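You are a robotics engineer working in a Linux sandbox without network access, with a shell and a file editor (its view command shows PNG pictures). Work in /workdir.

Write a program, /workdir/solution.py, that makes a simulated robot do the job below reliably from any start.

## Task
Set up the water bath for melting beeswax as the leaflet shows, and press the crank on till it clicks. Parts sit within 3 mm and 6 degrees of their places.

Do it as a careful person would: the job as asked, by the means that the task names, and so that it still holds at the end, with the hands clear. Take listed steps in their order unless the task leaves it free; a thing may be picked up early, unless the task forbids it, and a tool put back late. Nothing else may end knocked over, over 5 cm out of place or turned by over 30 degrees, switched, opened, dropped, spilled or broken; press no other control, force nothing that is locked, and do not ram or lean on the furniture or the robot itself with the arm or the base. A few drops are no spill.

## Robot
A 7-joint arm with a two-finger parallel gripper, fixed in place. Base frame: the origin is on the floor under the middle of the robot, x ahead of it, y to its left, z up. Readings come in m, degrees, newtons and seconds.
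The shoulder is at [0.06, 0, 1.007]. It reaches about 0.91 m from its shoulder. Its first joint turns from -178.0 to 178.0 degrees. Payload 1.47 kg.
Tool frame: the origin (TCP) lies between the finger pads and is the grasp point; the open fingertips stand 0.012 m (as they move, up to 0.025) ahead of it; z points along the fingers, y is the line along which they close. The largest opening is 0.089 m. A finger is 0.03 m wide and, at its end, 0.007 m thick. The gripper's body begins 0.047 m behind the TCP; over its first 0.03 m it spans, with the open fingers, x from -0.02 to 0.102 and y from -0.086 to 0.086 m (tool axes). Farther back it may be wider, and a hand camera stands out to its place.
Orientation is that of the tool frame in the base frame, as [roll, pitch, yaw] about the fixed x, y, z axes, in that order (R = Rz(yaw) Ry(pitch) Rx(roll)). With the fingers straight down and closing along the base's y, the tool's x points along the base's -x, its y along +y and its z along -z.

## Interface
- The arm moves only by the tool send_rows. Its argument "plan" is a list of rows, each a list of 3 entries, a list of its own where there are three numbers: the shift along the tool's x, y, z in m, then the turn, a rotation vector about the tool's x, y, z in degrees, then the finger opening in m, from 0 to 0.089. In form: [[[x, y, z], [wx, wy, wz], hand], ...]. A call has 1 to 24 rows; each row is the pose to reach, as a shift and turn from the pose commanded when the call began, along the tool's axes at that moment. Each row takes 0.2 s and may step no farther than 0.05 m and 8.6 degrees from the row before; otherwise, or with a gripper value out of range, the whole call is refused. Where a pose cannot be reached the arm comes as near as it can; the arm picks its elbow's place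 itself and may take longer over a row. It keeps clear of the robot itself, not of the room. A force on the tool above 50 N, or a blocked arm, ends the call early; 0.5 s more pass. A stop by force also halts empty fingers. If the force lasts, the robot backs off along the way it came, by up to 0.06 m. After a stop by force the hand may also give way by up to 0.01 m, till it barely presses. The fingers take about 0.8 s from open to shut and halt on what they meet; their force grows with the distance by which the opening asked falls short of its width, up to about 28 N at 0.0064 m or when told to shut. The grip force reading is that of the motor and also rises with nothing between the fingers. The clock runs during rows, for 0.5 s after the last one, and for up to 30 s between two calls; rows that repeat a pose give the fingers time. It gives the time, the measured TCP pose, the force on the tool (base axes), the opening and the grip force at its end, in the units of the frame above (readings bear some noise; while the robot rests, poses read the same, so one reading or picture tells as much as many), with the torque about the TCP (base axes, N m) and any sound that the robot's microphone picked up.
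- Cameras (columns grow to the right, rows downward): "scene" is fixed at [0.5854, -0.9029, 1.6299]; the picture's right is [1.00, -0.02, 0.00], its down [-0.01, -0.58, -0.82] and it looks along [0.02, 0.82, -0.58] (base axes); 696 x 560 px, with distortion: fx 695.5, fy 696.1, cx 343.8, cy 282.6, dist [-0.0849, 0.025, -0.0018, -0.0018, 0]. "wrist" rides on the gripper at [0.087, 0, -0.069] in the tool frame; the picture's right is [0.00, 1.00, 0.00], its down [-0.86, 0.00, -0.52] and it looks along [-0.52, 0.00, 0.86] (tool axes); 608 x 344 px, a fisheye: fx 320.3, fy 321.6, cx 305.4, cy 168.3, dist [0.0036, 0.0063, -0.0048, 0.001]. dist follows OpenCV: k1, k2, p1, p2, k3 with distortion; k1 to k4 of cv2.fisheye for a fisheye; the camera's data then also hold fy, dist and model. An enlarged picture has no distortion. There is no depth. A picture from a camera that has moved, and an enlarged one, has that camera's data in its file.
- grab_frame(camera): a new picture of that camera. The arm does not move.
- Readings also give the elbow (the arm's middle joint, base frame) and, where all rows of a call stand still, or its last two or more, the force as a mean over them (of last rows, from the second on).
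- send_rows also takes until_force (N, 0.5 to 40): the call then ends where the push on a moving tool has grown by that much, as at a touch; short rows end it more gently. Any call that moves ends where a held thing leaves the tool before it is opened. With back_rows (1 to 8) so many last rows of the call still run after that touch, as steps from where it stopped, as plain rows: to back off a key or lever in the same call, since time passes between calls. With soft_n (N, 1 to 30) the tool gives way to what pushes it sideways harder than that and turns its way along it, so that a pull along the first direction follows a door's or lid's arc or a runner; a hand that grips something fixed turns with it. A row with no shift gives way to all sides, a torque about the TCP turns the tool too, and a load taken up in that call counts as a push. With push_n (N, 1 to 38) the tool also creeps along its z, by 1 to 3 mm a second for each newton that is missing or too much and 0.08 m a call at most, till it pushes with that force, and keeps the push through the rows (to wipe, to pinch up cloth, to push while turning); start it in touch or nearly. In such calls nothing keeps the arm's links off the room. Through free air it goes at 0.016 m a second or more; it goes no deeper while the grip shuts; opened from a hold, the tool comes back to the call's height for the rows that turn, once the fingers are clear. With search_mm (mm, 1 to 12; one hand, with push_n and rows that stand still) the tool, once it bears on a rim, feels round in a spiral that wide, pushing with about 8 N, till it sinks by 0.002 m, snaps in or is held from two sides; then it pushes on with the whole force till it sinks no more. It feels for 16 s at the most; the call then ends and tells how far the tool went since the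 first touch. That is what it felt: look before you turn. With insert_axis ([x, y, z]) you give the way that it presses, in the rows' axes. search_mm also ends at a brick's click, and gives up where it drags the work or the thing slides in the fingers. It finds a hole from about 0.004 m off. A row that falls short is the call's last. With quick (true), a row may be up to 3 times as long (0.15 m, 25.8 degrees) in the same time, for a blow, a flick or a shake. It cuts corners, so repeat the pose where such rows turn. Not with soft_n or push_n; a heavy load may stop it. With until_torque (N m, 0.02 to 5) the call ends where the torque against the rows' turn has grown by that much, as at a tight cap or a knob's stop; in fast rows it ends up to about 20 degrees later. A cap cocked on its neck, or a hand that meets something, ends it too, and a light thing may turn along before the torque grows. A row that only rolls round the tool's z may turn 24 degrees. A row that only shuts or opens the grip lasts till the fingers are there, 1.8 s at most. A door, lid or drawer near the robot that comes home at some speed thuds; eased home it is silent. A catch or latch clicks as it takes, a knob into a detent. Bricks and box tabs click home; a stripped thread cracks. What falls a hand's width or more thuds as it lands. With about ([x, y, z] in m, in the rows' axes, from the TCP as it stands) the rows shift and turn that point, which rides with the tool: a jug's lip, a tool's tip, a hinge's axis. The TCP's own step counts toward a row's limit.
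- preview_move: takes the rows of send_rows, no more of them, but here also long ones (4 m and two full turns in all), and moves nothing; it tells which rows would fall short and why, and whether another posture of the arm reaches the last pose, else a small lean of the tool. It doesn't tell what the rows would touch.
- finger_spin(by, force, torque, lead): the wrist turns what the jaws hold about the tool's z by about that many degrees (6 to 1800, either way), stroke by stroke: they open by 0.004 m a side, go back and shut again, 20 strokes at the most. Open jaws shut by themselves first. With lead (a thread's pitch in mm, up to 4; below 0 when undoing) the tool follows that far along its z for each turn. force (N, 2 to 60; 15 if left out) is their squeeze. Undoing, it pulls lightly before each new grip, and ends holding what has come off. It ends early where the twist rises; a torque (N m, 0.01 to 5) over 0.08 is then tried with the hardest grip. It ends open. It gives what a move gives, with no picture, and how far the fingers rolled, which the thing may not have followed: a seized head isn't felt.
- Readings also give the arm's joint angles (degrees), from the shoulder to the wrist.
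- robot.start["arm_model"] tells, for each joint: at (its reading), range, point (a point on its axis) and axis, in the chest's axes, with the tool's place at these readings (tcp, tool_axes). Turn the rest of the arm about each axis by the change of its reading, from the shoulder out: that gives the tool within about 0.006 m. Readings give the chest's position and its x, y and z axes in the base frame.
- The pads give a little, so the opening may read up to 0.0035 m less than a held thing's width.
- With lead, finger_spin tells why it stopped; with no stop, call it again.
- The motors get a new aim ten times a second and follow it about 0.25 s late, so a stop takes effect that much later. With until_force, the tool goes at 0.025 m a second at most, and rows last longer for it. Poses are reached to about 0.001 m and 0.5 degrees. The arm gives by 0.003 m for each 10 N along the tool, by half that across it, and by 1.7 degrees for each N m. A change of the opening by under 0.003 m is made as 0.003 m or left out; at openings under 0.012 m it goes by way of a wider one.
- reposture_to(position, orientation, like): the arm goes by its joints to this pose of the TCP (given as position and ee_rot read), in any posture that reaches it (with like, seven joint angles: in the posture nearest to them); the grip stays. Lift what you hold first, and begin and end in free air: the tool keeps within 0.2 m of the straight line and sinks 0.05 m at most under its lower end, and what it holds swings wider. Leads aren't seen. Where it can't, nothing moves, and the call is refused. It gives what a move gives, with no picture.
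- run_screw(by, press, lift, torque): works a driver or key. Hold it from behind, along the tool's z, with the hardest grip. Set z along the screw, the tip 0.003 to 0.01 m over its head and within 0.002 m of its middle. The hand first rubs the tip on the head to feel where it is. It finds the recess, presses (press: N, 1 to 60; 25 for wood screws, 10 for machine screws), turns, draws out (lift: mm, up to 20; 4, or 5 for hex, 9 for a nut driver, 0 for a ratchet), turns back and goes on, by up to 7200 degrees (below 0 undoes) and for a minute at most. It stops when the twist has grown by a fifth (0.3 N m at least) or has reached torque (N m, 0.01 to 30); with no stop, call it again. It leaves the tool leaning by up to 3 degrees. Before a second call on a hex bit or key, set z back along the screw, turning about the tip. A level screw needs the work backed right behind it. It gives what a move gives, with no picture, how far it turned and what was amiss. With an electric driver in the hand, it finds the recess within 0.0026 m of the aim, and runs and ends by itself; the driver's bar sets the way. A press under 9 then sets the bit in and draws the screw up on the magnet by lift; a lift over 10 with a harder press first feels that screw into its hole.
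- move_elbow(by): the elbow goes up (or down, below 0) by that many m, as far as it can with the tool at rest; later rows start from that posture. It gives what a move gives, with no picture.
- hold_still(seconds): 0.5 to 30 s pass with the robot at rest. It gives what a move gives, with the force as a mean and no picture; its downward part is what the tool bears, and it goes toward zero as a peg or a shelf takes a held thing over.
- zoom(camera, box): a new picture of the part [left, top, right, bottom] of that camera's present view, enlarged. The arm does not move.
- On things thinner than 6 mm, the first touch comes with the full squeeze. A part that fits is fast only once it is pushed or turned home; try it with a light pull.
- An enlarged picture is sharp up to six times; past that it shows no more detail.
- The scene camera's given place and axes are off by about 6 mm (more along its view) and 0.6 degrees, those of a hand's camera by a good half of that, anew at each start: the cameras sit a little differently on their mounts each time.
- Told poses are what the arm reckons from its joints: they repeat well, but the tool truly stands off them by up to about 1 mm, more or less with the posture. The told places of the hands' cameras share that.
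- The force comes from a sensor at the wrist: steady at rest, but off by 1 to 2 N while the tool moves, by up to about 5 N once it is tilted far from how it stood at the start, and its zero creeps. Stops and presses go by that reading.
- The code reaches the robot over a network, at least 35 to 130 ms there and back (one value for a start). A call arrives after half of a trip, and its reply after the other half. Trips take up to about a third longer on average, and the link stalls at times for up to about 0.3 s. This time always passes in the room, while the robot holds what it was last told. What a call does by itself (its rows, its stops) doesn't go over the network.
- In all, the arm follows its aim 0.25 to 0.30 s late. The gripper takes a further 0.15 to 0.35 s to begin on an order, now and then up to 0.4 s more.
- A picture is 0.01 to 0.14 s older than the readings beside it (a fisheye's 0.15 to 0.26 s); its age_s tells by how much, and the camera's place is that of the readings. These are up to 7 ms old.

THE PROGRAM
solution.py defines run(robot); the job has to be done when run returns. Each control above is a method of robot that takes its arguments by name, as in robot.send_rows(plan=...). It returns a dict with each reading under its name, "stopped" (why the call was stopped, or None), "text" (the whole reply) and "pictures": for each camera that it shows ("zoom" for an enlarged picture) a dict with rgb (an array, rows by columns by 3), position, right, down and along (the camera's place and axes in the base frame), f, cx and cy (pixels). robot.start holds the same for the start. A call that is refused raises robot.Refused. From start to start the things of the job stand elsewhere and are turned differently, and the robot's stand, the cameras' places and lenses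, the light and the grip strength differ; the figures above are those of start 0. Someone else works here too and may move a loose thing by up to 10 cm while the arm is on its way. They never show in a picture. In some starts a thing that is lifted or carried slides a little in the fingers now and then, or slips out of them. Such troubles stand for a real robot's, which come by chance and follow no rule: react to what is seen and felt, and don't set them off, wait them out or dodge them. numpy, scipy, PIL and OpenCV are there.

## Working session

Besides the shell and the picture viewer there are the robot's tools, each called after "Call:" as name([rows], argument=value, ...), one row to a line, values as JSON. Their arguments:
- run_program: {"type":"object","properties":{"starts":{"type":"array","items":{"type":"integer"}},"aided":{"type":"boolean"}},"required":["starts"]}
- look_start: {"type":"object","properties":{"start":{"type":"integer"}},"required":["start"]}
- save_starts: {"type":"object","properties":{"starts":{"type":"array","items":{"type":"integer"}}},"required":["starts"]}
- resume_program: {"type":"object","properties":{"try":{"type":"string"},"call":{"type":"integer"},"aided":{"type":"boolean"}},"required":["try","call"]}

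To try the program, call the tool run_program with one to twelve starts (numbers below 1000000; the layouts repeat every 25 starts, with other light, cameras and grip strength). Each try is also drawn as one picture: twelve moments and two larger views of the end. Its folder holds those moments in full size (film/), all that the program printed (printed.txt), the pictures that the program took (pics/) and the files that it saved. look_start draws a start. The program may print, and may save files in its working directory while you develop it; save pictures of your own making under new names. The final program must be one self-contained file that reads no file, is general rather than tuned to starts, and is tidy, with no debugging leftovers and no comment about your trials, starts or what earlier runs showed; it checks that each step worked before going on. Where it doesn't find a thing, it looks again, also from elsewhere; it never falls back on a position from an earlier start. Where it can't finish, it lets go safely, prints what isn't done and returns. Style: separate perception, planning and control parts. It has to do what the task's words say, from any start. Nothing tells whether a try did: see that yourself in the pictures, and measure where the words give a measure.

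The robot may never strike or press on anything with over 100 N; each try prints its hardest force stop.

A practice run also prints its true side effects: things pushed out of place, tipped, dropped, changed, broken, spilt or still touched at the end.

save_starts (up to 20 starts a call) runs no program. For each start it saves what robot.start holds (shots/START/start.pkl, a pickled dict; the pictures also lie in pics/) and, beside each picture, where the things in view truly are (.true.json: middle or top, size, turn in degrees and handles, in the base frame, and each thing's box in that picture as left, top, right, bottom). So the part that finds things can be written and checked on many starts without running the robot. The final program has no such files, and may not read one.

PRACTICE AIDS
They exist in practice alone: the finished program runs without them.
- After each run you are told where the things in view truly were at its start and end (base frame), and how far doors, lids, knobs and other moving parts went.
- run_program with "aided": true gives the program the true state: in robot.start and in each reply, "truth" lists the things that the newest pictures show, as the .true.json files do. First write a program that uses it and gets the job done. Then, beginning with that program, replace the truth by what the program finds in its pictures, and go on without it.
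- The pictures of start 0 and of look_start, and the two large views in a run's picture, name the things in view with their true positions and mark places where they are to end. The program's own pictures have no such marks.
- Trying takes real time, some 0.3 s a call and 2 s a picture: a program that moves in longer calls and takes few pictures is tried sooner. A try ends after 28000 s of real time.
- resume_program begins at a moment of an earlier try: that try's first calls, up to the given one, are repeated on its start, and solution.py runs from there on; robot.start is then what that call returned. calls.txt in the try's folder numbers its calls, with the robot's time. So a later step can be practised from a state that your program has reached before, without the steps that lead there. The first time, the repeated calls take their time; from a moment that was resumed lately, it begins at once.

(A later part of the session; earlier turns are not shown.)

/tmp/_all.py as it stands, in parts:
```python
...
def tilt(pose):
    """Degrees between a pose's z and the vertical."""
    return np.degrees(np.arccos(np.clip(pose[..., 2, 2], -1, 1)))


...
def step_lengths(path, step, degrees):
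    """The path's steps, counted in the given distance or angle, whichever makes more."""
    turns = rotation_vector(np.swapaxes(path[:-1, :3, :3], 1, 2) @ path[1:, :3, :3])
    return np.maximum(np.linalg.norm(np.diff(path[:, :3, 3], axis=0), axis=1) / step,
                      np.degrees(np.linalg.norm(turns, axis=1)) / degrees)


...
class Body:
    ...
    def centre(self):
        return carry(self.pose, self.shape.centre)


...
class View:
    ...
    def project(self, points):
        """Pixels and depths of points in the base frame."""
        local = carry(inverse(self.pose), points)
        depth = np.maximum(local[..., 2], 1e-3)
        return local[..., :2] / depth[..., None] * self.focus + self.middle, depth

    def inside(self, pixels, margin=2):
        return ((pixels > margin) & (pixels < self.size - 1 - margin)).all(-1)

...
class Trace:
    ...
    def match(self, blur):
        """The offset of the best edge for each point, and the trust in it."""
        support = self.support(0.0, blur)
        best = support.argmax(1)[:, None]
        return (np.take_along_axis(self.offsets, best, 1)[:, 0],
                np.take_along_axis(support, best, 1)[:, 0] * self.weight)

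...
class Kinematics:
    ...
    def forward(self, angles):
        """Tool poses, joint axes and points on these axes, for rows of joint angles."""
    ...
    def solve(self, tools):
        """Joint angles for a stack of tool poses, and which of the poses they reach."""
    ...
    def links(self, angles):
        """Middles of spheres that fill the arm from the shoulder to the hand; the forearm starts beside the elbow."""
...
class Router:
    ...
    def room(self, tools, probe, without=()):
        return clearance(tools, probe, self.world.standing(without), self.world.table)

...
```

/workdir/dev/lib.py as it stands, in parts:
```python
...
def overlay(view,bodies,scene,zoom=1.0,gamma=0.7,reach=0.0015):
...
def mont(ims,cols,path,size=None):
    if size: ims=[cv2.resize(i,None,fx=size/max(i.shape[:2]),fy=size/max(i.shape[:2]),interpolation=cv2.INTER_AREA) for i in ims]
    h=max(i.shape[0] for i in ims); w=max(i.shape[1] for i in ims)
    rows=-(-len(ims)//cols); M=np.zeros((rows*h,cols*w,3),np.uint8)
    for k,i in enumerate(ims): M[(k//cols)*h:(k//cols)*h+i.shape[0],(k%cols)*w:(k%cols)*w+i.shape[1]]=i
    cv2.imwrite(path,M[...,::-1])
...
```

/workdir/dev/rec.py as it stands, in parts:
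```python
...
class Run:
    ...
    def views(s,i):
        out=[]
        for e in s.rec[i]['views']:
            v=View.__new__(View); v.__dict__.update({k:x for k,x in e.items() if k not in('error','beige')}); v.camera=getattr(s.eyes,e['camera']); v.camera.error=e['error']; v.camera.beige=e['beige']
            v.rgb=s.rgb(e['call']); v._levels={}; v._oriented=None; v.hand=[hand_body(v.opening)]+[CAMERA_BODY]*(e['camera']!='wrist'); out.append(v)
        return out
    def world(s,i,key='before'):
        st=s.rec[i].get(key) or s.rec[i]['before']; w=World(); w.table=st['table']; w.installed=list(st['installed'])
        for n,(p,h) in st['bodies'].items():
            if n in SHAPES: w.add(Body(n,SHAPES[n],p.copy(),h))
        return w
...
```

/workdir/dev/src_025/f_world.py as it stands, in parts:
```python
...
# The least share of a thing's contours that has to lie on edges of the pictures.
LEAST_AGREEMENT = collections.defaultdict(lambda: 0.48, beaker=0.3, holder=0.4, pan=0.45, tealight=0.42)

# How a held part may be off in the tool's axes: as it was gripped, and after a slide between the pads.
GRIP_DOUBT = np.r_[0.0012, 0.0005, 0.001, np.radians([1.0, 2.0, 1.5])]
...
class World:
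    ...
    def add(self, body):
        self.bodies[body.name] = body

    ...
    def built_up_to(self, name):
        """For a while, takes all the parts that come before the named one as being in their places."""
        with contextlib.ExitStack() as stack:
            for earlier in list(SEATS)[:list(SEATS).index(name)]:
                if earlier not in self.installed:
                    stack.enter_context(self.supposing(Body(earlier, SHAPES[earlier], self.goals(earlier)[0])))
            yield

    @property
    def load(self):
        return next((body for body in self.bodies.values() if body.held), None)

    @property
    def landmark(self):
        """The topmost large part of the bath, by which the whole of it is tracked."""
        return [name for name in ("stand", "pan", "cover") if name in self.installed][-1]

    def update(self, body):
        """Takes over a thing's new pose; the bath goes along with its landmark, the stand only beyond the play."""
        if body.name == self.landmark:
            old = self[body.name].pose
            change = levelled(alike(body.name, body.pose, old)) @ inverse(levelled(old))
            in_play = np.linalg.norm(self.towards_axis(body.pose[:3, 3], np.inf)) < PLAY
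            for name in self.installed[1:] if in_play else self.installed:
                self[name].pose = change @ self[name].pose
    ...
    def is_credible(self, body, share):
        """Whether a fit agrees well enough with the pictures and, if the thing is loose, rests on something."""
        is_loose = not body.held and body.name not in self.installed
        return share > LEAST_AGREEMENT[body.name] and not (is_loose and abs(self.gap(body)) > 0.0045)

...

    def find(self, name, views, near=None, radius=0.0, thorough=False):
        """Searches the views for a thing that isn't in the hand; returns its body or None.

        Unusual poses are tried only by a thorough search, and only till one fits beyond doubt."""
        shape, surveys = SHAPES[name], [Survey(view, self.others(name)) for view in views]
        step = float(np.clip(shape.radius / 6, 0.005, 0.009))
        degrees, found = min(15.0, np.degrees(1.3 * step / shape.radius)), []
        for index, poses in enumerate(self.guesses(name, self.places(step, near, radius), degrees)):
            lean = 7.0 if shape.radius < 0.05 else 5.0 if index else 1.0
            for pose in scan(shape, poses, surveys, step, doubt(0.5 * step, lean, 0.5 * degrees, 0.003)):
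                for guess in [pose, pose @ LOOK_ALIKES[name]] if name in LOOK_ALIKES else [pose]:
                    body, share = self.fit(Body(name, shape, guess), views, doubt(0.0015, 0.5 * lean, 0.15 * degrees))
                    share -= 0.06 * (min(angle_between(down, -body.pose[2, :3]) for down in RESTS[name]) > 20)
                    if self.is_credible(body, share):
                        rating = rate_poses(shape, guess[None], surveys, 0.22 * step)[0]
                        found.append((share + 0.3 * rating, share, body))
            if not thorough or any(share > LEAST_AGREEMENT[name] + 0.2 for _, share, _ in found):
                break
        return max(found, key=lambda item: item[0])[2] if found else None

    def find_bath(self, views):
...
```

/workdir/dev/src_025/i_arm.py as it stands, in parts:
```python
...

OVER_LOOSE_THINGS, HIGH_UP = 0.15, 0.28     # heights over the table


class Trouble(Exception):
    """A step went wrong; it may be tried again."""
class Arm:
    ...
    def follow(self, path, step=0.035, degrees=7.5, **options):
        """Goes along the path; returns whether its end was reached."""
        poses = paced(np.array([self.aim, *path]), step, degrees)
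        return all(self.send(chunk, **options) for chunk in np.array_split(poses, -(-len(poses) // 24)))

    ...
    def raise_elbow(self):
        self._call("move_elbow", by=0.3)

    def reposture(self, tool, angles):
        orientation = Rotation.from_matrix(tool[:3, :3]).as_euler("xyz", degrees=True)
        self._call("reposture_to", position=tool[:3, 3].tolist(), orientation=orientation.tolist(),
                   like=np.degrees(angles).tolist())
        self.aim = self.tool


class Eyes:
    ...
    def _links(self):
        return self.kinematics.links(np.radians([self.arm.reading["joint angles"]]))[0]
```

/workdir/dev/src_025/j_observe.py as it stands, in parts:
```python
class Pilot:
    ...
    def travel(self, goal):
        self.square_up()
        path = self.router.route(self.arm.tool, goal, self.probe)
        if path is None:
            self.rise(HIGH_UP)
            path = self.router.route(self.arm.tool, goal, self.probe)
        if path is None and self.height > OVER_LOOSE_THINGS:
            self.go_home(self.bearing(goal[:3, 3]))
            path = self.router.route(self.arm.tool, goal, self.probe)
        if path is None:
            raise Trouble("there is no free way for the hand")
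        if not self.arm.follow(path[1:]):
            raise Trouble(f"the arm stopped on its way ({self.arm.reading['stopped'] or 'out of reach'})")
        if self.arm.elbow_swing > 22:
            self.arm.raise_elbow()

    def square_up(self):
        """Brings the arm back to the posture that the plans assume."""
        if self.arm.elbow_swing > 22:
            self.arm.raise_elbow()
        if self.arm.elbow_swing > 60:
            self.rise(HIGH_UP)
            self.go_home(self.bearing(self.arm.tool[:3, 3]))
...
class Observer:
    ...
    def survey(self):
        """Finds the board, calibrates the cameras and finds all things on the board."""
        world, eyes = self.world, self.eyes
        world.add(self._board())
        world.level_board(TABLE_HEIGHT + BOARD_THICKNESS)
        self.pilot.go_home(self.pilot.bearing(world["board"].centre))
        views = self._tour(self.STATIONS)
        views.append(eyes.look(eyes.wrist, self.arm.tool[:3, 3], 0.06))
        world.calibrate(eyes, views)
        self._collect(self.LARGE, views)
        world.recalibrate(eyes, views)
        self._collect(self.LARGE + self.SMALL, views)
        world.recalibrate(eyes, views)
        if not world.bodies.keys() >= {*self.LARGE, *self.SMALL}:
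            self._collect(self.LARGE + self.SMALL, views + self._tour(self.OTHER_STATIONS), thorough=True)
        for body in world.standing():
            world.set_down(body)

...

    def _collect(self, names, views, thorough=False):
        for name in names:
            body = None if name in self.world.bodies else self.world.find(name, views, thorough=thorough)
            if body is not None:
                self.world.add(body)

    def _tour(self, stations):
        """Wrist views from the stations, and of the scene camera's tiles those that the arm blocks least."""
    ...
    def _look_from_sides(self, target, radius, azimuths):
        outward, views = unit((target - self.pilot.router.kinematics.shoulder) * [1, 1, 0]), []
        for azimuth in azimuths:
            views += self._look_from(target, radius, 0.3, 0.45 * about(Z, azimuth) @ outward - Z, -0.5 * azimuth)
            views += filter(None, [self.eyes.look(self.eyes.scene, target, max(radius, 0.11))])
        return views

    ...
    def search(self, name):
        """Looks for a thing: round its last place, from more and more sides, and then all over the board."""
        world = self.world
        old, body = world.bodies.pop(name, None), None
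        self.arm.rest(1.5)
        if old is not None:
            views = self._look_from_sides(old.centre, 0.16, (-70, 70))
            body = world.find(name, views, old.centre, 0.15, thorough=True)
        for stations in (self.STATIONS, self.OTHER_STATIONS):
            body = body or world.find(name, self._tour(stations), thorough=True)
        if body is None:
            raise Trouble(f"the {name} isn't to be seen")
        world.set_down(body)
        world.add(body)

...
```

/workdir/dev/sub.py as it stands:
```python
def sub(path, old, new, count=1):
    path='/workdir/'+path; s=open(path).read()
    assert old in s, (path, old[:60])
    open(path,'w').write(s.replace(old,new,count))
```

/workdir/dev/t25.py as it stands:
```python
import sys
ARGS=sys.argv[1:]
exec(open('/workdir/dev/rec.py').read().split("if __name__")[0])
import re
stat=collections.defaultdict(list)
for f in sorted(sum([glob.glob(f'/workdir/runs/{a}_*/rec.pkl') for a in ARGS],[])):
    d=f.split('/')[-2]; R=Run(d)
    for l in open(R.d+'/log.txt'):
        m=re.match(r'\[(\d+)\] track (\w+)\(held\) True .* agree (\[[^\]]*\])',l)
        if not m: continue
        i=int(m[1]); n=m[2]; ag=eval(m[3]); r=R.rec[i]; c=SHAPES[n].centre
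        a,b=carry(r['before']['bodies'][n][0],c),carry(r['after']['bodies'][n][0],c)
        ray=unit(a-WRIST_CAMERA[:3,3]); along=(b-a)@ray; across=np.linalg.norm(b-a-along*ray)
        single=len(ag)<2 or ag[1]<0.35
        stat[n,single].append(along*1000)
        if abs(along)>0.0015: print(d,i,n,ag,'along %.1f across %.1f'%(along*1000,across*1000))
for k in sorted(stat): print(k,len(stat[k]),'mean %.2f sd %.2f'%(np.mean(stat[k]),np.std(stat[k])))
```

```bash
cd /workdir && grep -E "find|Trouble|==|plan " runs/025_start124/log.txt | cut -c1-170; echo; grep -E "find|Trouble" runs/025_start121/log.txt | cut -c1-170; cat dev/t22.py; cat src/e_scan.py | sed -n 1,250p
```

```text
[9] find thermometer 10 None 8.1s
[10] find thermometer 21 None 56.1s
[11] plan tealight direct=True lean 0/0 w38 cost 1.1 grip [0.0, -0.0, 32.6] 0.9s
== install tealight done at call 103; misfit [1.4, 0.6] true paddle [] off axis [0.7, -1.1]
[19] plan pan direct=True lean 8/7 w3 cost 0.1 grip [1.4, 46.5, 51.9] 0.2s
== install pan done at call 134; misfit [1.1, 0.6] true paddle [] off axis [-0.5, -0.1]
[27] plan cover direct=False lean 23/22 w28 cost 2.6 grip [-57.0, -2.4, 41.7] 9.2s
[32] plan cover direct=True lean 8/8 w28 cost 0.6 grip [-57.0, -2.5, 40.6] 0.1s
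== install cover done at call 189; misfit [1.2, 0.4] true paddle [] off axis [0.5, -0.8]
[40] plan beaker direct=True lean 0/0 w54 cost 0.0 grip [0.0, -0.0, 80.5] 0.4s
== install beaker done at call 218; misfit [0.3, 0.1] true paddle [] off axis [0.4, -0.8]
[48] plan paddle direct=True lean 8/7 w8 cost 0.1 grip [-1.0, 1.7, 112.1] 0.4s
== install paddle done at call 247; misfit [0.8, 0.2] true paddle [] off axis [-0.3, 0.4]
[56] plan lid direct=True lean 0/0 w57 cost 1.7 grip [0.0, -0.0, 29.9] 1.6s
== install lid done at call 276; misfit [0.4, 0.3] true paddle [] off axis [0.2, -0.6]
== note_spin paddle done at call 279; misfit [0.8, 0.2] true paddle [] off axis [-0.0, 0.0]
[65] plan crank direct=False lean 7/8 w58 cost 7.1 grip [16.4, 17.5, 18.7] 126.0s
[70] plan crank direct=True lean 15/75 w58 cost 4.9 grip [16.4, 17.7, 15.6] 2.9s
== install crank done at call 343; misfit [1.1, 0.1] true paddle [] off axis [0.7, -0.1]
== press_crank crank done at call 343; misfit [1.1, 0.1] true paddle [] off axis [0.7, -0.1]
== swing_crank_aside crank done at call 343; misfit [1.1, 0.1] true paddle [] off axis [0.7, -0.1]
!! Trouble the arm stopped on its way (stopped in row 12: the arm was blocked (upper arm on something outside); the commanded pose is now the measured one)
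[82] find thermometer 9 None 26.5s
[83] find thermometer 11 None 30.6s
!! Trouble the thermometer isn't to be seen
[84] find thermometer 9 None 26.6s
[85] find thermometer 11 None 30.7s
!! Trouble the thermometer isn't to be seen
!! Trouble the arm stopped on its way (stopped in row 12: the arm was blocked (upper arm on something outside); the commanded pose is now the measured one)
[86] find thermometer 9 ([358.5, -742.1, 773.2], 5.3, 0.55) 28.9s
[87] plan thermometer direct=True lean 26/22 w35 cost 1.1 grip [-6.6, 0.0, 77.0] 0.7s
== install thermometer done at call 604; misfit [0.6, 1.1] true paddle [] off axis [-54.6, -15.2]
[95] plan 89.98852156411442 direct=turn 90 lean 0/0 w22 cost 0.3 grip [-0.0, 0.0, 21.0] 0.4s
== point_crank crank done at call 618; misfit [0.4, 0.3] true paddle [] off axis [-0.3, -0.2]

[8] find beaker 10 None 4.9s
[10] find beaker 21 ([495.2, 469.4, 767.5], 89.6, 0.43) 45.5s
[39] find paddle 4 ([499.8, 314.4, 806.5], 0.2, 0.87) 1.2s
import sys
ARGS=sys.argv[1:]
exec(open('/workdir/dev/rec.py').read().split("if __name__")[0])
for d in ARGS:
    R=Run(d); out=[]
    for i,r in enumerate(R.rec):
        if r['kind']!='find': continue
        w=R.world(i); a,k=r['args']; n=r['name']
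        b=w.find(n,R.views(i),*a,**k)
        nxt=R.rec[i+1]['before']['bodies'].get(n)
        if (b is not None)!=r['ok']: out.append(f"{i}:{n} was {r['ok']} now {b and np.round(b.centre,3)}")
        elif b is not None and nxt is not None:
            dd=np.linalg.norm(b.centre-carry(nxt[0],b.shape.centre))
            if dd>0.003: out.append(f"{i}:{n} differs {dd*1000:.0f}")
    print(d,out,flush=True)
# ======================================================================
# Perception: searching pictures for a thing whose pose is unknown
# ======================================================================

# How well a pixel fits a colour, from its brightness, redness and yellowness as against the board's.
COLOURS = {
    "red": lambda light, red, yellow: ramp(red, 0.2, 0.45),
    "blue": lambda light, red, yellow: ramp(-yellow, 0.15, 0.35),
    "yellow": lambda light, red, yellow: ramp(yellow, 0.08, 0.2) * ramp(-red, -0.25, -0.15),
    "white": lambda light, red, yellow: ramp(light, -0.25, 0.0) * ramp(-yellow, 0.02, 0.06),
    "dark": lambda light, red, yellow: ramp(-light, 0.25, 0.5) * ramp(-abs(red + 0.03), -0.2, -0.1),
    "wood": lambda light, red, yellow: ramp(red, 0.04, 0.12) * ramp(yellow, 0.0, 0.08),
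    "plain": lambda light, red, yellow: (ramp(-yellow, -0.06, 0.05) * ramp(yellow, -0.35, -0.22)
                                         * ramp(-red, -0.2, -0.1)),
}


class Survey:
    """A view made ready for rating many poses at once; what is known already is blanked out."""

    def __init__(self, view, known):
        self.view, self.eye = view, view.pose[:3, 3]
        self.projection = (np.array([[view.focus, 0, view.middle[0]], [0, view.focus, view.middle[1]], [0, 0, 1]])
                           @ inverse(view.pose)[:3]).astype(np.float32)
        self.depth = np.zeros(view.rgb.shape[:2], np.float32)
        self.depth[3:-3, 3:-3] = np.inf
        self.unexplained = np.ones(view.rgb.shape[:2], np.uint8)
        for body in [*known, *view.hand]:
            self._blank(body)
        for pixel, depth in zip(*view.project(view.links)):
            if depth > 0.05:
                cv2.circle(self.depth, pixel.astype(int).tolist(), int(LINK_SHADOW * view.focus / depth), 0, -1)
        self._edges, self._colours = {}, {}

    def _blank(self, body):
        """Notes from what depth on the body hides things, and strikes out its own edges.

        The leaflet's print is so full of edges that nothing in front of it counts either."""
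        view, pose = self.view, body.placed(self.view.tool)
        for solid in body.shape.solids if not body.shape.clear else ():
            pixels, depth = view.project(carry(pose, solid.corners))
            if (depth > 0.02).sum() > 2:
                cover = np.full_like(self.depth, np.inf)
                outline = cv2.convexHull(pixels[depth > 0.02].clip(-9999, 9999).astype(np.int32))
                cv2.fillConvexPoly(cover, outline, 0.0 if body.name == "leaflet" else float(depth.max()))
                self.depth = np.minimum(self.depth, cover)
        rows = body.shape.facing_contours(carry(inverse(pose), self.eye))
        half = 0.005 if body.shape.radius > 0.2 else 0.002
        ends, depth = view.project(carry(pose, rows[:, None, :3] + rows[:, None, 3:6] * [[-half], [half]]))
        cv2.polylines(self.unexplained, list(np.rint(ends[depth.min(1) > 0.02]).astype(np.int32)), False, 0, 5)

    def edges(self, halvings):
        """For each direction, how strong an edge runs that way near each cell of a coarser grid."""
        if halvings not in self._edges:
            maps = self.view.oriented_edges() * self.unexplained
            for _ in range(halvings):
                maps = maps[:, :maps.shape[1] // 2 * 2, :maps.shape[2] // 2 * 2]
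                maps = np.maximum(maps[:, ::2], maps[:, 1::2])
                maps = np.maximum(maps[:, :, ::2], maps[:, :, 1::2])
            maps = np.stack([cv2.blur(cv2.dilate(m.astype(np.float32), None), (3, 3)) for m in maps])
            self._edges[halvings] = (maps - 0.5 * np.roll(maps, DIRECTIONS // 2, 0)).clip(0, None) / 255
        return self._edges[halvings]

    def colour(self, name):
        if name not in self._colours:
            channels = np.moveaxis(self.view.level(1)[0] - self.view.camera.beige, -1, 0)
            self._colours[name] = cv2.blur(cv2.dilate(COLOURS[name](*channels).astype(np.float32), None), (3, 3))
        return self._colours[name]

    def _cells(self, points):
        """Rows and columns of points in homogeneous picture coordinates (along axis 1), and which are in sight."""
        depth = np.maximum(points[:, 2], 1e-3)
        row, column = ((points[:, i] / depth + 0.5).clip(0, self.view.size[i] - 1).astype(np.int32) for i in (1, 0))
        return row, column, depth < self.depth[row, column]

    def sees(self, middles, radius):
        """Which of the balls reach into the picture."""
        column, row, depth = self.projection[:, :3] @ middles.T + self.projection[:, 3:]
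        (width, height), rim = self.view.size, 0.7 * radius * self.view.focus
        return ((depth > 0.05) & (column > -rim) & (row > -rim)
                & (column < width * depth + rim) & (row < height * depth + rim))

    def colour_evidence(self, shape, poses):
        """For each pose, the summed fit of the colour spots and how many of them are in sight."""
        matrices = (self.projection @ poses).reshape(-1, 4)
        fit, count = np.zeros((2, len(poses)))
        for name, spots in shape.spots.items():
            spots = np.c_[spots, np.ones(len(spots))].astype(np.float32)
            row, column, free = self._cells((matrices @ spots.T).reshape(len(poses), 3, -1))
            if name in shape.facing:
                free &= ((poses[:, :3, :3] @ shape.facing[name]) * (self.eye - poses[:, :3, 3])).sum(1)[:, None] > 0
            fit += (self.colour(name)[row >> 1, column >> 1] * free).sum(1)
            count += free.sum(1)
        return fit, count

    def edge_evidence(self, shape, poses, tolerance, stride):
        """For each pose, the summed edge strength under the contour points and how many of them are in sight."""
        matrices = self.projection @ poses
        blur_pixels = tolerance * self.view.focus / abs(matrices[:, 2, 3].mean())
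        halvings = int(np.clip(np.rint(np.log2(blur_pixels / 1.5)), 0, 5))
        towards = np.einsum("nij,ni->nj", poses[:, :3, :3], self.eye - poses[:, :3, 3]) - shape.centre
        codes, which = np.unique(np.rint(unit(towards) * 4 + 4).astype(int) @ [81, 9, 1], return_inverse=True)
        sketches = np.stack([shape.sketch((code // 81 - 4, code // 9 % 9 - 4, code % 9 - 4)) for code in codes])
        rows = np.ascontiguousarray(np.swapaxes(sketches[:, ::stride, :6], 1, 2), np.float32)[which]
        points, along = matrices[..., :3] @ rows[:, :3] + matrices[..., 3:], matrices[..., :3] @ rows[:, 3:]
        tangent = along[:, :2] * points[:, 2:] - points[:, :2] * along[:, 2:]
        direction = np.rint(np.arctan2(tangent[:, 1], tangent[:, 0]) * (DIRECTIONS / np.pi)).astype(np.int32)
        (row, column, free), maps = self._cells(points), self.edges(halvings)
        strength = maps[direction % DIRECTIONS, np.minimum(row >> halvings, maps.shape[1] - 1),
                        np.minimum(column >> halvings, maps.shape[2] - 1)]
        return (strength * free).sum(1) * stride, free.sum(1) * stride


def rate_poses(shape, poses, surveys, tolerance, stride=1):
    """How well each pose fits the pictures, from 0 to 1: first by colour and then, where that fits, by edges."""
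    if len(poses) > 10000:
        return np.concatenate([rate_poses(shape, batch, surveys, tolerance, stride)
                               for batch in np.array_split(poses, len(poses) // 5000)])
    poses = poses.astype(np.float32)
    middles = poses[:, :3, :3] @ shape.centre + poses[:, :3, 3]
    sights = [(survey, np.flatnonzero(survey.sees(middles, shape.radius))) for survey in surveys]
    colour, edges = np.zeros((2, 2, len(poses)))
    for survey, seen in sights:
        if len(seen):
            colour[:, seen] += survey.colour_evidence(shape, poses[seen])
    colour = colour[0] / (colour[1] + 0.5)
    for survey, seen in sights:
        seen = seen[colour[seen] > 0.2]
        if len(seen):
            edges[:, seen] += survey.edge_evidence(shape, poses[seen], tolerance, stride)
    return edges[0] / (edges[1] + 30) * (0.5 + 0.5 * colour)


def distinct(shape, poses, ratings, count, apart):
    """Indices of the best poses that differ from one another by more than a turn about the shape's own axis."""
    points = [Z * shape.low[2], Z * shape.high[2], shape.centre, *shape.spots.get("dark", [])[:1]]
    marks = carry(poses, np.array(points))
    chosen, ratings = [], ratings.copy()
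    while len(chosen) < count and ratings.max() > 0:
        chosen.append(ratings.argmax())
        ratings[np.linalg.norm(marks - marks[chosen[-1]], axis=2).max(1) < apart] = 0
    return chosen


def polish(shape, pose, surveys, spread, tolerances):
    """Random local search from a coarse pose; returns the best pose and its rating."""
    random, seeds = np.random.default_rng(0), pose[None]
    for tolerance in tolerances:
        poses = seeds[random.integers(len(seeds), size=400)]
        twists = random.normal(size=(400, 6)) * spread * tolerance / tolerances[0]
        twists[0] = 0
        middles = carry(poses, shape.centre[None])[:, 0] + twists[:, :3]
        poses[:, :3, :3] = rotation(twists[:, 3:]) @ poses[:, :3, :3]
        poses[:, :3, 3] = middles - poses[:, :3, :3] @ shape.centre
        ratings = rate_poses(shape, poses, surveys, tolerance)
        seeds = poses[np.argsort(-ratings)[:6]]
    return seeds[0], ratings.max()


def resting(shape, turn, places):
    """Poses of a shape that lies, turned so, with its middle over each of the places."""
    return frames(turn, places - turn @ shape.centre * [1, 1, 0] - Z * (shape.corners @ turn[2]).min())


class Relief:
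    """How high the table and the things on it stand, as a map."""

    CELL, CELLS = 0.004, 400

    def __init__(self, middle, ground, bodies):
        self.corner = middle[:2] - self.CELL * self.CELLS / 2
        cells = np.moveaxis(np.indices((self.CELLS, self.CELLS)), 0, -1).reshape(-1, 2)
        self.heights = ground(np.c_[self.corner + self.CELL * cells, np.zeros(len(cells))])[:, 2].astype(np.float32)
        for body in bodies:
            skin = carry(body.pose, body.shape.skin(0.7 * self.CELL))
            np.maximum.at(self.heights, self._index(skin[:, :2] - self.corner), skin[:, 2])

    def _index(self, offsets):
        return np.rint(offsets / self.CELL).astype(np.int32) @ np.array([self.CELLS, 1], np.int32)

    def lay(self, shape, turns, places, slack=np.inf):
        """The poses of a shape, turned in these ways and let down over the places, where it is held up all round.

        slack (m) is by how much a support may be too low or too far in."""
        spacing = max(self.CELL, shape.radius / 8)
        skin, rim = shape.skin(spacing), np.ones((int(spacing / self.CELL),) * 2)
        heights = cv2.dilate(self.heights.reshape(self.CELLS, -1), rim).ravel()
        sides, cells = about(Z, np.arange(0, 360, 45)[:, None])[:, :2, 0], self._index(places[:, :2] - self.corner)
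        poses = []
        for turn in turns:
            points = ((skin - shape.mass_centre) @ turn.T).astype(np.float32)
            points = points[points[:, 2].argsort()]
            points = points[np.unique(np.rint(points[:, :2] / spacing) @ [1000, 1], return_index=True)[1]]
            lifts = heights.take(cells[:, None] + self._index(points[:, :2]), mode="clip") - points[:, 2]
            lift = lifts.max(1, keepdims=True)
            firm = ((lifts > lift - slack) @ (points[:, :2] @ sides.T > -slack).astype(np.float32)).all(1)
            poses.append(frames(turn, np.c_[places[firm, :2], lift[firm]] - turn @ shape.mass_centre).astype("f4"))
        return np.concatenate(poses)


def scan(shape, poses, surveys, step, spread, count=14):
    """The likeliest of many coarse poses, polished."""
    poses = poses[np.argsort(-rate_poses(shape, poses, surveys, step, 3))[:max(500, len(poses) // 30)]]
    poses = poses[distinct(shape, poses, rate_poses(shape, poses, surveys, 0.8 * step), count, 2 * step)]
    if not len(poses):
        return []
    tolerances = step * np.array([0.8, 0.6, 0.45, 0.3, 0.22])
    poses = frames(rotation(rotation_vector(poses[:, :3, :3])), poses[:, :3, 3])
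    poses, ratings = map(np.array, zip(*[polish(shape, pose, surveys, spread, tolerances) for pose in poses]))
    return poses[distinct(shape, poses, ratings * (ratings > 0.65 * ratings.max()), 5, 0.006)]


TABLE_HEIGHT = 0.74


def find_board(view):
    """The board, or None: the oblong that is yellower inside than outside all along its rim."""
    rim = rectangle(330, 160, 10, spacing=45.0)
    outward = 0.016 * np.cross(rim[:, 3:6], Z)
    places = np.array([(x, y, TABLE_HEIGHT) for x in np.arange(0.1, 0.95, 0.012) for y in np.arange(-0.8, 0.8, 0.012)
                       if 0.35 < np.hypot(x, y) < 0.95], np.float32)
    yellow, best = np.ascontiguousarray(view.level(1)[0][..., 2]), (0.0, None)
    for turn in (about(Z, degrees) for degrees in range(0, 180, 3)):
        inner, outer = (sample(yellow, view.project(places[:, None] + (rim[:, :3] + shift) @ turn.T)[0] / 2)
                        for shift in (-outward, outward))
        alike = np.abs(inner - np.median(inner, axis=1, keepdims=True)) < 0.05
        shares = (ramp(inner - outer, 0.015, 0.05) * alike).mean(1)
        if shares.max() > best[0]:
            best = shares.max(), frame(turn, places[shares.argmax()])
    share, pose = best
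    if share < 0.3:
        return None
    if pose[:3, 1] @ pose[:3, 3] < 0:
        pose = pose @ frame(about(Z, 180))
    board = Body("board", SHAPES["board"], pose)
    hunt([board], [view], [], doubt(0.008, 0.2, 1.5, 0.003))
    return board


def board_colour(board, views):
    """The board's colour as the camera of these views sees it."""
    spots = carry(board.pose, np.array(grid_of(range(-300, 301, 20), range(-140, 141, 20), 10)) * MM)
    pixels = [(view, view.project(spots)[0]) for view in views]
    return np.median(np.vstack([sample(view.level(1)[0], at / 2)[view.inside(at)] for view, at in pixels]), axis=0)
```

```bash
cd /workdir && python3 - <<'P'
exec(open('dev/sub.py').read())
# --- doubtful finds
sub('src/f_world.py','''    def find(self, name, views, near=None, radius=0.0, thorough=False):
        """Searches the views for a thing that isn't in the hand; returns its body or None.

        Unusual poses''','''    def candidates(self, name, views, near=None, radius=0.0, thorough=False):
        """Fits of a thing that isn't in the hand, with their agreement, the likeliest first; some may be mere hints.

        Unusual poses''')
sub('src/f_world.py','''                    if self.is_credible(body, share):
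                        rating''','''                    if self.is_credible(body, share + HINT):
                        rating''')
sub('src/f_world.py','''        return max(found, key=lambda item: item[0])[2] if found else None
''','''        return [(body, share) for _, share, body in sorted(found, key=lambda item: -item[0])]

    def first_credible(self, candidates):
        return next((body for body, share in candidates if self.is_credible(body, share)), None)

    def find(self, name, views, near=None, radius=0.0, thorough=False):
        """Searches the views for a thing that isn't in the hand; returns its body or None."""
        return self.first_credible(self.candidates(name, views, near, radius, thorough))
''')
sub('src/f_world.py','''LEAST_AGREEMENT = collections.defaultdict(lambda: 0.48, beaker=0.3, holder=0.4, pan=0.45, tealight=0.42)
''','''LEAST_AGREEMENT = collections.defaultdict(lambda: 0.48, beaker=0.3, holder=0.4, pan=0.45, tealight=0.42)
HINT = 0.1      # a fit that falls short of it by less is worth a closer look
''')
P
cat > dev/t26.py <<'P'
import sys
ARGS=sys.argv[1:]
exec(open('/workdir/dev/rec.py').read().split("if __name__")[0])
for a in ARGS:
    d,ii=a.split(':'); R=Run(d)
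    for i in map(int,ii.split(',')):
        r=R.rec[i]; w=R.world(i); a,k=r['args']; n=r['name']; t=time.time()
        c=w.candidates(n,R.views(i),*a,**k)
        print(d,i,n,k,[(np.round(b.centre*1000).tolist(),round(tilt(b.pose)),round(s,2)) for b,s in c[:5]],'%.0fs'%(time.time()-t),flush=True)
P
nproc; (python3 dev/t26.py 025_start124:9,10 & python3 dev/t26.py 025_start124:82,83 & python3 dev/t26.py 025_start124:84,85,86 & python3 dev/t26.py 025_start121:8,10 ; wait)
```

```text
2
025_start121 8 beaker {'thorough': False} [([497.0, 478.0, 783.0], 4, np.float64(0.22))] 24s
025_start124 9 thermometer {'thorough': False} [] 28s
025_start124 82 thermometer {'thorough': True} [([356.0, -742.0, 773.0], 7, np.float64(0.46))] 90s
025_start124 84 thermometer {'thorough': True} [([356.0, -742.0, 773.0], 7, np.float64(0.46))] 90s
025_start121 10 beaker {'thorough': True} [([495.0, 469.0, 767.0], 90, np.float64(0.37)), ([496.0, 471.0, 767.0], 90, np.float64(0.33)), ([496.0, 474.0, 767.0], 90, np.float64(0.34)), ([492.0, 449.0, 771.0], 91, np.float64(0.27)), ([495.0, 470.0, 769.0], 90, np.float64(0.28))] 138s
025_start124 85 thermometer {'thorough': True} [([358.0, -741.0, 773.0], 4, np.float64(0.47))] 85s
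025_start124 83 thermometer {'thorough': True} [([358.0, -741.0, 773.0], 5, np.float64(0.47)), ([356.0, -739.0, 773.0], 6, np.float64(0.43))] 86s
025_start124 10 thermometer {'thorough': True} [([357.0, -742.0, 773.0], 3, np.float64(0.47))] 153s
025_start124 86 thermometer {'thorough': True} [([358.0, -742.0, 773.0], 5, np.float64(0.49)), ([268.0, -51.0, 752.0], 86, np.float64(0.5)), ([504.0, -404.0, 766.0], 87, np.float64(0.41))] 34s
```

```bash
cd /workdir && grep -E "^\[(8[6-9]|9[0-4])\]" runs/025_start124/log.txt | cut -c1-200; grep -E "^\[(4[0-9])\].*beaker" runs/025_start121/log.txt | cut -c1-200; python3 - <<'P'
exec(open('/workdir/dev/rec.py').read().split("if __name__")[0])
R=Run('025_start124'); w=R.world(86); vs=R.views(86)
c=w.candidates('thermometer',vs,thorough=True)
ims=[]
for b,s in c[:2]:
    for v in vs:
        p=v.project(b.centre[None])[0][0]
        if v.inside(p[None],10)[0]:
            im=overlay(v,[b],list(w.bodies.values())); x,y=p.astype(int); im=np.pad(im,((100,100),(100,100),(0,0)))
            ims.append(im[y:y+200,x:x+200])
print(len(ims)); mont(ims[:8],4,'/workdir/pics/a.png',300)
P
```

```text
[86] find thermometer 9 ([358.5, -742.1, 773.2], 5.3, 0.55) 28.9s
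[87] plan thermometer direct=True lean 26/22 w35 cost 1.1 grip [-6.6, 0.0, 77.0] 0.7s
[88] track thermometer True d[-0.0, 2.5, -0.1] r[1.9, -0.0, -0.1] agree [0.7, 0.87]  0.3s
[89] track thermometer(held) True d[0.9, 0.4, 0.4] r[-0.6, 0.7, -0.2] agree [0.82, 0.69]  0.4s
[90] track thermometer(held) True d[0.3, -0.4, 0.2] r[0.3, 0.4, 0.1] agree [0.92, 0.51]  0.5s
[91] track cover True d[0.3, -0.6, 0.3] r[-0.0, -0.0, -0.0] agree [0.77, 0.73]  0.5s
[92] match thermometer d[-0.4, -0.1, 0.1] r[0.1, -0.2, 0.0] [0.92, 0.55] stand d[0.0, 0.1, -0.0] r[0.0, 0.0, -0.0] [0.0, 0.78] cover d[-0.2, 0.0, 0.1] r[0.0, 0.0, 0.0] [0.78, 0.73] paddle d[-0.0, -0.1
[93] track thermometer True d[-0.2, 0.8, 0.4] r[0.8, 0.0, -0.0] agree [0.81, 0.64]  0.3s
[48] plan beaker direct=True lean 21/75 w54 cost 2.6 grip [-10.3, 0.0, 80.4] 1.7s
[49] track beaker True d[0.0, 1.2, -0.1] r[-0.2, 0.0, 0.3] agree [0.61, 0.43]  0.6s
4
```

View /workdir/pics/a.png

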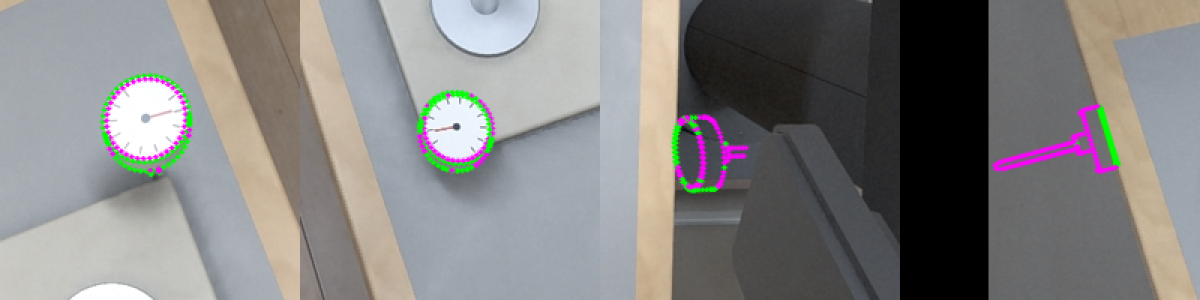

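```bash
cd /workdir && python3 - <<'P'
exec(open('dev/sub.py').read())
sub('src/f_world.py','''    def first_credible(self, candidates):
        return next((body for body, share in candidates if self.is_credible(body, share)), None)

''','')
sub('src/f_world.py','''        return self.first_credible(self.candidates(name, views, near, radius, thorough))
''','''        candidates = self.candidates(name, views, near, radius, thorough)
        return next((body for body, share in candidates if self.is_credible(body, share)), None)
''')
sub('src/f_world.py','''HINT = 0.1      # a fit that falls short of it by less is worth a closer look
''','''HINT = 0.1      # a fit that is no farther from it than this, either way, calls for a closer look
''')
sub('src/j_observe.py','''            self._collect(self.LARGE + self.SMALL, views + self._tour(self.OTHER_STATIONS), thorough=True)
''','''            self._collect(self.LARGE + self.SMALL, views + self._tour(self.OTHER_STATIONS), self._seek)
''')
sub('src/j_observe.py','''        self._collect(self.LARGE, views)
''','''        self._collect(self.LARGE, views, world.find)
''')
sub('src/j_observe.py','''        self._collect(self.LARGE + self.SMALL, views)
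''','''        self._collect(self.LARGE + self.SMALL, views, world.find)
''')
sub('src/j_observe.py','''    def _collect(self, names, views, thorough=False):
        for name in names:
            body = None if name in self.world.bodies else self.world.find(name, views, thorough=thorough)
            if body is not None:
                self.world.add(body)
''','''    def _collect(self, names, views, find):
        for name in names:
            body = None if name in self.world.bodies else find(name, views)
            if body is not None:
                self.world.add(body)

    def _seek(self, name, views, near=None, radius=0.0):
        """A thorough search of the views for a thing; where they leave a doubt, a closer look decides."""
        checked = []
        for body, share in self.world.candidates(name, views, near, radius, thorough=True):
            if share > LEAST_AGREEMENT[name] + HINT:
                return body
            if len(checked) < 3 and all(np.linalg.norm(body.centre - spot) > 0.03 for spot in checked):
                checked.append(body.centre)
                close_ups = self._look_from_sides(body.centre, body.shape.radius + 0.05, (-70, 70))
                found = self.world.find(name, close_ups, body.centre, 0.04, thorough=True)
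                if found is not None:
                    return found
        return None
''')
sub('src/j_observe.py','''            views = self._look_from_sides(old.centre, 0.16, (-70, 70))
            body = world.find(name, views, old.centre, 0.15, thorough=True)
        for stations in (self.STATIONS, self.OTHER_STATIONS):
            body = body or world.find(name, self._tour(stations), thorough=True)
''','''            body = self._seek(name, self._look_from_sides(old.centre, 0.16, (-70, 70)), old.centre, 0.15)
        for stations in (self.STATIONS, self.OTHER_STATIONS):
            body = body or self._seek(name, self._tour(stations))
''')
# --- elbow
sub('src/j_observe.py','''        if not self.arm.follow(path[1:]):
            raise Trouble(f"the arm stopped on its way ({self.arm.reading['stopped'] or 'out of reach'})")
        if self.arm.elbow_swing > 22:
            self.arm.raise_elbow()

    def square_up(self):
        """Brings the arm back to the posture that the plans assume."""
        if self.arm.elbow_swing > 22:
            self.arm.raise_elbow()
        if self.arm.elbow_swing > 60:
''','''        for leg in self._legs(path):
            if not self.arm.follow(leg):
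                raise Trouble(f"the arm stopped on its way ({self.arm.reading['stopped'] or 'out of reach'})")
            self._tuck_elbow()

    def _legs(self, path):
        """The path in pieces, short ones where the upper arm stands so steep that the elbow tends to wander."""
        is_steep = self.router.kinematics.solve(path[1:])[0][:, 1] < np.radians(STEEP)
        marks = np.cumsum(is_steep * step_lengths(path, 0.1, 90.0)).astype(int)
        return np.split(path[1:], np.flatnonzero(np.diff(marks[:-3])) + 1)

    def _tuck_elbow(self):
        """Brings an elbow that has wandered sideways, where the room isn't known, back over the arm."""
        arm, kinematics = self.arm, self.router.kinematics
        if arm.elbow_swing > 22:
            arm.raise_elbow()
        if arm.elbow_swing > 22 and self.world.load is None and self.height > OVER_LOOSE_THINGS - 0.02:
            angles, reached = kinematics.solve(arm.aim[None])
            sweep = kinematics.forward(np.linspace(arm.angles, angles[0], 12))[0]
            stray = np.linalg.norm((sweep - arm.aim)[:, :3, 3], axis=1).max()
            if reached[0] and stray < 0.03 and self.router.room(sweep, self.probe).min() > 0.015:
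                with contextlib.suppress(Trouble):
                    arm.reposture(arm.aim, angles[0])

    def square_up(self):
        """Brings the arm back to the posture that the plans assume."""
        self._tuck_elbow()
        if self.arm.elbow_swing > 60:
''')
sub('src/i_arm.py','''    @property
    def elbow_swing(self):
        """Degrees by which the upper arm is rolled out of the posture that the plans assume."""
        return abs(self.reading["joint angles"][2])
''','''    @property
    def angles(self):
        return np.radians(self.reading["joint angles"])

    @property
    def elbow_swing(self):
        """Degrees by which the upper arm is rolled out of the posture that the plans assume."""
        return abs(np.degrees(self.angles[2]))
''')
sub('src/i_arm.py','''self.kinematics.links(np.radians([self.arm.reading["joint angles"]]))[0]''','''self.kinematics.links(self.arm.angles[None])[0]''')
sub('src/i_arm.py','''OVER_LOOSE_THINGS, HIGH_UP = 0.15, 0.28     # heights over the table
''','''OVER_LOOSE_THINGS, HIGH_UP = 0.15, 0.28     # heights over the table
STEEP = 12.0                                # degrees of the upper arm from the vertical, outwards
''')
P
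cat > dev/t27.py <<'P'
import sys
ARGS=sys.argv[1:]
exec(open('/workdir/dev/rec.py').read().split("if __name__")[0])
import re
out=[]
for f in sorted(sum([glob.glob(f'/workdir/runs/{a}_*/rec.pkl') for a in ARGS],[])):
    d=f.split('/')[-2]; R=Run(d)
    for l in open(R.d+'/log.txt'):
        m=re.match(r'\s+#(\d+) (move) .* q (\[[^\]]*\])',l)
        if m:
            q=np.radians(eval(m[3]))
            if abs(q[2])>np.radians(22):
                T=R.kin.forward(q[None])[0]; a,ok=R.kin.solve(T); sw=R.kin.forward(np.linspace(q,a[0],12))[0]
                out.append((np.linalg.norm((sw-T[0])[:,:3,3],axis=1).max()*1000,ok[0],T[0,2,3],np.degrees(q).round().tolist(),np.degrees(a[0]).round().tolist()))
out.sort(key=lambda o:-o[0]); print(len(out),sum(o[0]<30 and o[1] for o in out))
for o in out[::max(1,len(out)//20)]: print('%.0f'%o[0],o[1],'%.2f'%o[2],*o[3:])
P
python3 dev/t27.py 025
```

```text
149 147
80 True 1.02 [-73.0, -15.0, 114.0, 104.0, -8.0, 65.0, 75.0] [48.0, 7.0, 0.0, 103.0, -23.0, 68.0, 85.0]
15 True 1.01 [12.0, -18.0, -53.0, 123.0, 9.0, 71.0, -92.0] [-47.0, -10.0, 0.0, 122.0, 23.0, 75.0, -104.0]
11 True 1.00 [-75.0, 18.0, 38.0, 103.0, 16.0, 39.0, -83.0] [-41.0, 15.0, 0.0, 102.0, 32.0, 43.0, -93.0]
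9 True 1.00 [-94.0, 11.0, 46.0, 111.0, 24.0, 44.0, -98.0] [-51.0, 8.0, 0.0, 110.0, 34.0, 47.0, -105.0]
9 True 0.99 [-25.0, 24.0, -30.0, 97.0, -24.0, 38.0, 76.0] [-50.0, 22.0, 0.0, 96.0, -40.0, 43.0, 85.0]
9 True 1.01 [-56.0, 44.0, -28.0, 56.0, 40.0, 71.0, -53.0] [-71.0, 41.0, 0.0, 57.0, 19.0, 66.0, -45.0]
8 True 1.00 [-12.0, -5.0, 70.0, 116.0, -22.0, 69.0, 96.0] [60.0, -2.0, 0.0, 116.0, -27.0, 71.0, 100.0]
8 True 0.95 [31.0, 42.0, 23.0, 76.0, 33.0, 48.0, -87.0] [46.0, 40.0, 0.0, 74.0, 50.0, 55.0, -94.0]
6 True 0.87 [23.0, 33.0, 24.0, 92.0, -15.0, 56.0, -102.0] [42.0, 31.0, 0.0, 92.0, 1.0, 55.0, -112.0]
6 True 0.99 [-31.0, 27.0, 24.0, 91.0, 26.0, 43.0, -56.0] [-12.0, 25.0, 0.0, 90.0, 40.0, 47.0, -63.0]
6 True 0.99 [64.0, -20.0, -31.0, 143.0, 3.0, 25.0, 2.0] [33.0, -17.0, 0.0, 142.0, 24.0, 27.0, -14.0]
5 True 1.00 [-8.0, -5.0, 58.0, 117.0, -21.0, 66.0, 88.0] [52.0, -3.0, 0.0, 117.0, -25.0, 68.0, 91.0]
5 True 1.02 [-17.0, 23.0, -25.0, 84.0, 3.0, 63.0, 70.0] [-37.0, 21.0, 0.0, 84.0, -8.0, 63.0, 77.0]
4 True 0.97 [33.0, 14.0, -30.0, 113.0, 70.0, 59.0, 66.0] [6.0, 12.0, 0.0, 114.0, 64.0, 54.0, 68.0]
4 True 1.01 [-32.0, 5.0, 44.0, 114.0, 22.0, 44.0, -96.0] [11.0, 4.0, 0.0, 114.0, 27.0, 45.0, -99.0]
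4 True 1.00 [-80.0, 9.0, 32.0, 111.0, 28.0, 44.0, -99.0] [-50.0, 8.0, 0.0, 110.0, 34.0, 46.0, -103.0]
3 True 0.98 [101.0, -10.0, -29.0, 135.0, 16.0, 26.0, -8.0] [72.0, -9.0, 0.0, 134.0, 26.0, 28.0, -15.0]
3 True 1.00 [24.0, 10.0, 26.0, 108.0, 21.0, 45.0, -95.0] [48.0, 9.0, 0.0, 108.0, 27.0, 47.0, -99.0]
2 True 0.98 [-21.0, -17.0, 23.0, 138.0, -38.0, 53.0, 94.0] [4.0, -15.0, 0.0, 137.0, -45.0, 57.0, 99.0]
2 True 1.02 [-87.0, 5.0, 31.0, 107.0, 6.0, 58.0, -7.0] [-57.0, 4.0, 0.0, 107.0, 9.0, 58.0, -9.0]
1 True 0.84 [46.0, 2.0, -29.0, 139.0, 1.0, 39.0, 19.0] [17.0, 2.0, 0.0, 139.0, -1.0, 39.0, 20.0]
0 True 1.00 [2.0, 0.0, 26.0, 123.0, 26.0, 30.0, -18.0] [28.0, -0.0, 0.0, 123.0, 26.0, 30.0, -18.0]
```

```bash
cd /workdir && python3 dev/t25.py 025 024 018 017; grep -E "^\[(8[2-9]|9[0-4])\]|lowered|TOUCH" runs/025_start117/log.txt | tail -22 | cut -c1-330; python3 dev/rec.py 025_start117:83,84,87,89
```

```text
017_start12 13 tealight [0.8, 0.53] along 2.7 across 2.6
017_start12 26 pan [0.72, 0.71] along 3.2 across 3.6
017_start3 29 cover [0.7, 0.75] along 1.8 across 8.3
017_start3 82 thermometer [0.79, 0.0] along 1.9 across 0.6
017_start30 78 thermometer [0.75, 0.0] along 2.2 across 0.6
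017_start6 41 beaker [0.65, 0.64] along 2.6 across 1.0
017_start6 74 thermometer [0.58, 0.67] along 1.6 across 1.1
017_start7 31 cover [0.5, 0.79] along 3.2 across 2.6
018_start1002 31 cover [0.71, 0.54] along 5.2 across 3.1
018_start1002 89 thermometer [0.66, 0.81] along 3.0 across 8.0
018_start26 14 tealight [0.88, 0.22] along 2.6 across 0.8
018_start26 49 paddle [0.85, 0.92] along 2.1 across 0.1
018_start27 29 cover [0.74, 0.75] along 13.4 across 8.9
018_start33 21 pan [0.78, 0.74] along 5.9 across 3.8
018_start33 74 thermometer [0.8, 0.0] along 2.6 across 0.9
018_start36 80 thermometer [0.73, 0.76] along -1.7 across 0.8
024_start41 67 crank [0.86, 0.81] along -1.5 across 1.7
024_start46 32 cover [0.72, 0.76] along 7.9 across 8.8
024_start46 73 crank [0.89, 0.83] along -2.0 across 2.6
024_start66 14 tealight [0.86, 0.64] along -2.1 across 0.2
025_start106 22 cover [0.64, 0.61] along -14.0 across 15.8
025_start113 81 thermometer [0.81, 0.82] along 2.3 across 0.7
025_start114 37 cover [0.78, 0.73] along 5.9 across 4.6
025_start115 20 pan [0.69, 0.65] along 1.7 across 1.1
025_start117 52 paddle [0.88, 0.94] along 2.4 across 1.7
025_start117 84 thermometer [0.81, 0.0] along 3.0 across 0.8
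025_start117 87 thermometer [0.8, 0.0] along 1.6 across 0.4
025_start118 74 thermometer [0.74, 0.75] along 2.0 across 0.9
('beaker', False) 60 mean 0.13 sd 0.48
('beaker', True) 1 mean 0.85 sd 0.00
('cover', False) 95 mean 0.06 sd 2.37
('crank', False) 65 mean -0.10 sd 0.59
('crank', True) 25 mean -0.09 sd 0.39
('lid', False) 58 mean 0.12 sd 0.38
('lid', True) 2 mean -0.20 sd 0.35
('paddle', False) 64 mean 0.25 sd 0.55
('paddle', True) 1 mean 0.49 sd 0.00
('pan', False) 79 mean 0.42 sd 0.92
('pan', True) 3 mean 0.37 sd 0.34
('tealight', False) 54 mean -0.00 sd 0.72
('tealight', True) 7 mean 0.71 sd 0.97
('thermometer', False) 71 mean 0.04 sd 0.77
('thermometer', True) 20 mean 0.63 sd 1.10
[85] track cover True d[0.2, -1.1, 0.0] r[0.2, 0.0, -0.1] agree [0.63, 0.71]  0.4s
[86] match thermometer d[-0.0, 0.1, 0.2] r[-0.1, 0.1, 0.1] [0.81, 0.0] stand d[-0.3, 0.2, 0.1] r[-0.0, -0.0, 0.0] [0.0, 0.64] cover d[-0.1, -0.0, -0.1] r[0.0, 0.0, 0.0] [0.64, 0.73] paddle d[1.0, 0.1, 0.2] r[0.0, -0.0, 0.1] [0.65, 0.0] slip [[0.1, -0.1, -0.1], [-0.1, 0.0, 0.2]]
[87] track thermometer(held) True d[-0.9, -0.0, 0.9] r[-0.1, 0.5, 0.2] agree [0.8, 0.0]  0.3s
[88] track cover True d[0.0, 0.2, 0.3] r[0.0, 0.0, -0.0] agree [0.63, 0.65]  0.4s
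[89] match thermometer d[0.1, -0.0, 0.0] r[-0.0, -0.0, 0.1] [0.8, 0.0] stand d[-0.1, 0.2, 0.1] r[-0.0, -0.0, 0.0] [0.04, 0.65] cover d[-0.0, -0.0, -0.0] r[0.0, 0.0, 0.0] [0.64, 0.73] paddle d[0.1, 0.0, 0.0] r[-0.0, -0.0, 0.1] [0.66, 0.0] slip [[-0.0, -0.1, -0.1], [-0.1, -0.2, 0.2]]
  #306 send t447 n9 {'until_force': 3.5} [717.9, 86.1, 943.9] F [-0.7, 0.6, 0.0] w 34.3 q [-4, 37, -5, 80, 60, 72, 68] stopped in row 6: TOUCH
lowered to 48.8
[90] track thermometer(held) True d[0.0, 0.1, -0.1] r[-0.2, -0.1, 0.3] agree [0.81, 0.0]  0.3s
[91] track cover True d[-0.0, 0.3, -0.3] r[0.0, 0.1, 0.0] agree [0.64, 0.67]  0.4s
[92] match thermometer d[0.1, -0.1, -0.1] r[0.0, 0.1, -0.1] [0.81, 0.0] stand d[-0.1, -0.0, 0.0] r[0.0, -0.0, 0.0] [0.17, 0.65] cover d[-0.0, 0.1, -0.0] r[0.0, 0.0, 0.0] [0.65, 0.7] paddle d[-0.0, -0.0, -0.0] r[-0.0, 0.0, 0.0] [0.65, 0.0] slip [[-0.0, -0.0, -0.0], [-0.2, -0.2, 0.2]]
  #314 send t456 n9 {'until_force': 3.5} [717.3, 85.7, 943.7] F [-1.1, 0.4, 0.1] w 34.3 q [-4, 37, -5, 81, 60, 72, 67] stopped in row 6: TOUCH
lowered to 48.9
  #317 send t461 n9 {'until_force': 3.5} [719.8, 88.1, 940.8] F [-1.2, 1.5, 0.1] w 34.3 q [-4, 37, -4, 80, 60, 72, 67] stopped in row 6: TOUCH
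lowered to 46.0
  #320 send t468 n12 {'until_force': 3.5} [719.1, 88.5, 898.7] F [-0.8, 2.7, -0.6] w 34.3 q [-4, 41, -3, 81, 62, 69, 63] stopped in row 12: TOUCH
lowered to 3.9
  #323 send t473 n10 {'until_force': 3.5} [717.1, 88.6, 896.0] F [-0.9, 2.9, -0.6] w 34.3 q [-4, 40, -3, 83, 61, 68, 63] stopped in row 10: TOUCH
lowered to 1.2
[93] track thermometer True d[-0.6, 1.6, -0.7] r[1.3, -0.2, -0.0] agree [0.85, 0.0]  0.2s
[94] plan thermometer direct=True lean 9/8 w35 cost 0.8 grip [-2.3, 0.0, 78.2] 0.6s
  #353 send t514 n10 {'until_force': 3.5} [720.6, 102.1, 901.6] F [-1.1, 0.1, 0.1] w 34.8 q [4, 40, 4, 71, 3, 64, -57] stopped in row 9: TOUCH
lowered to 0.4
```

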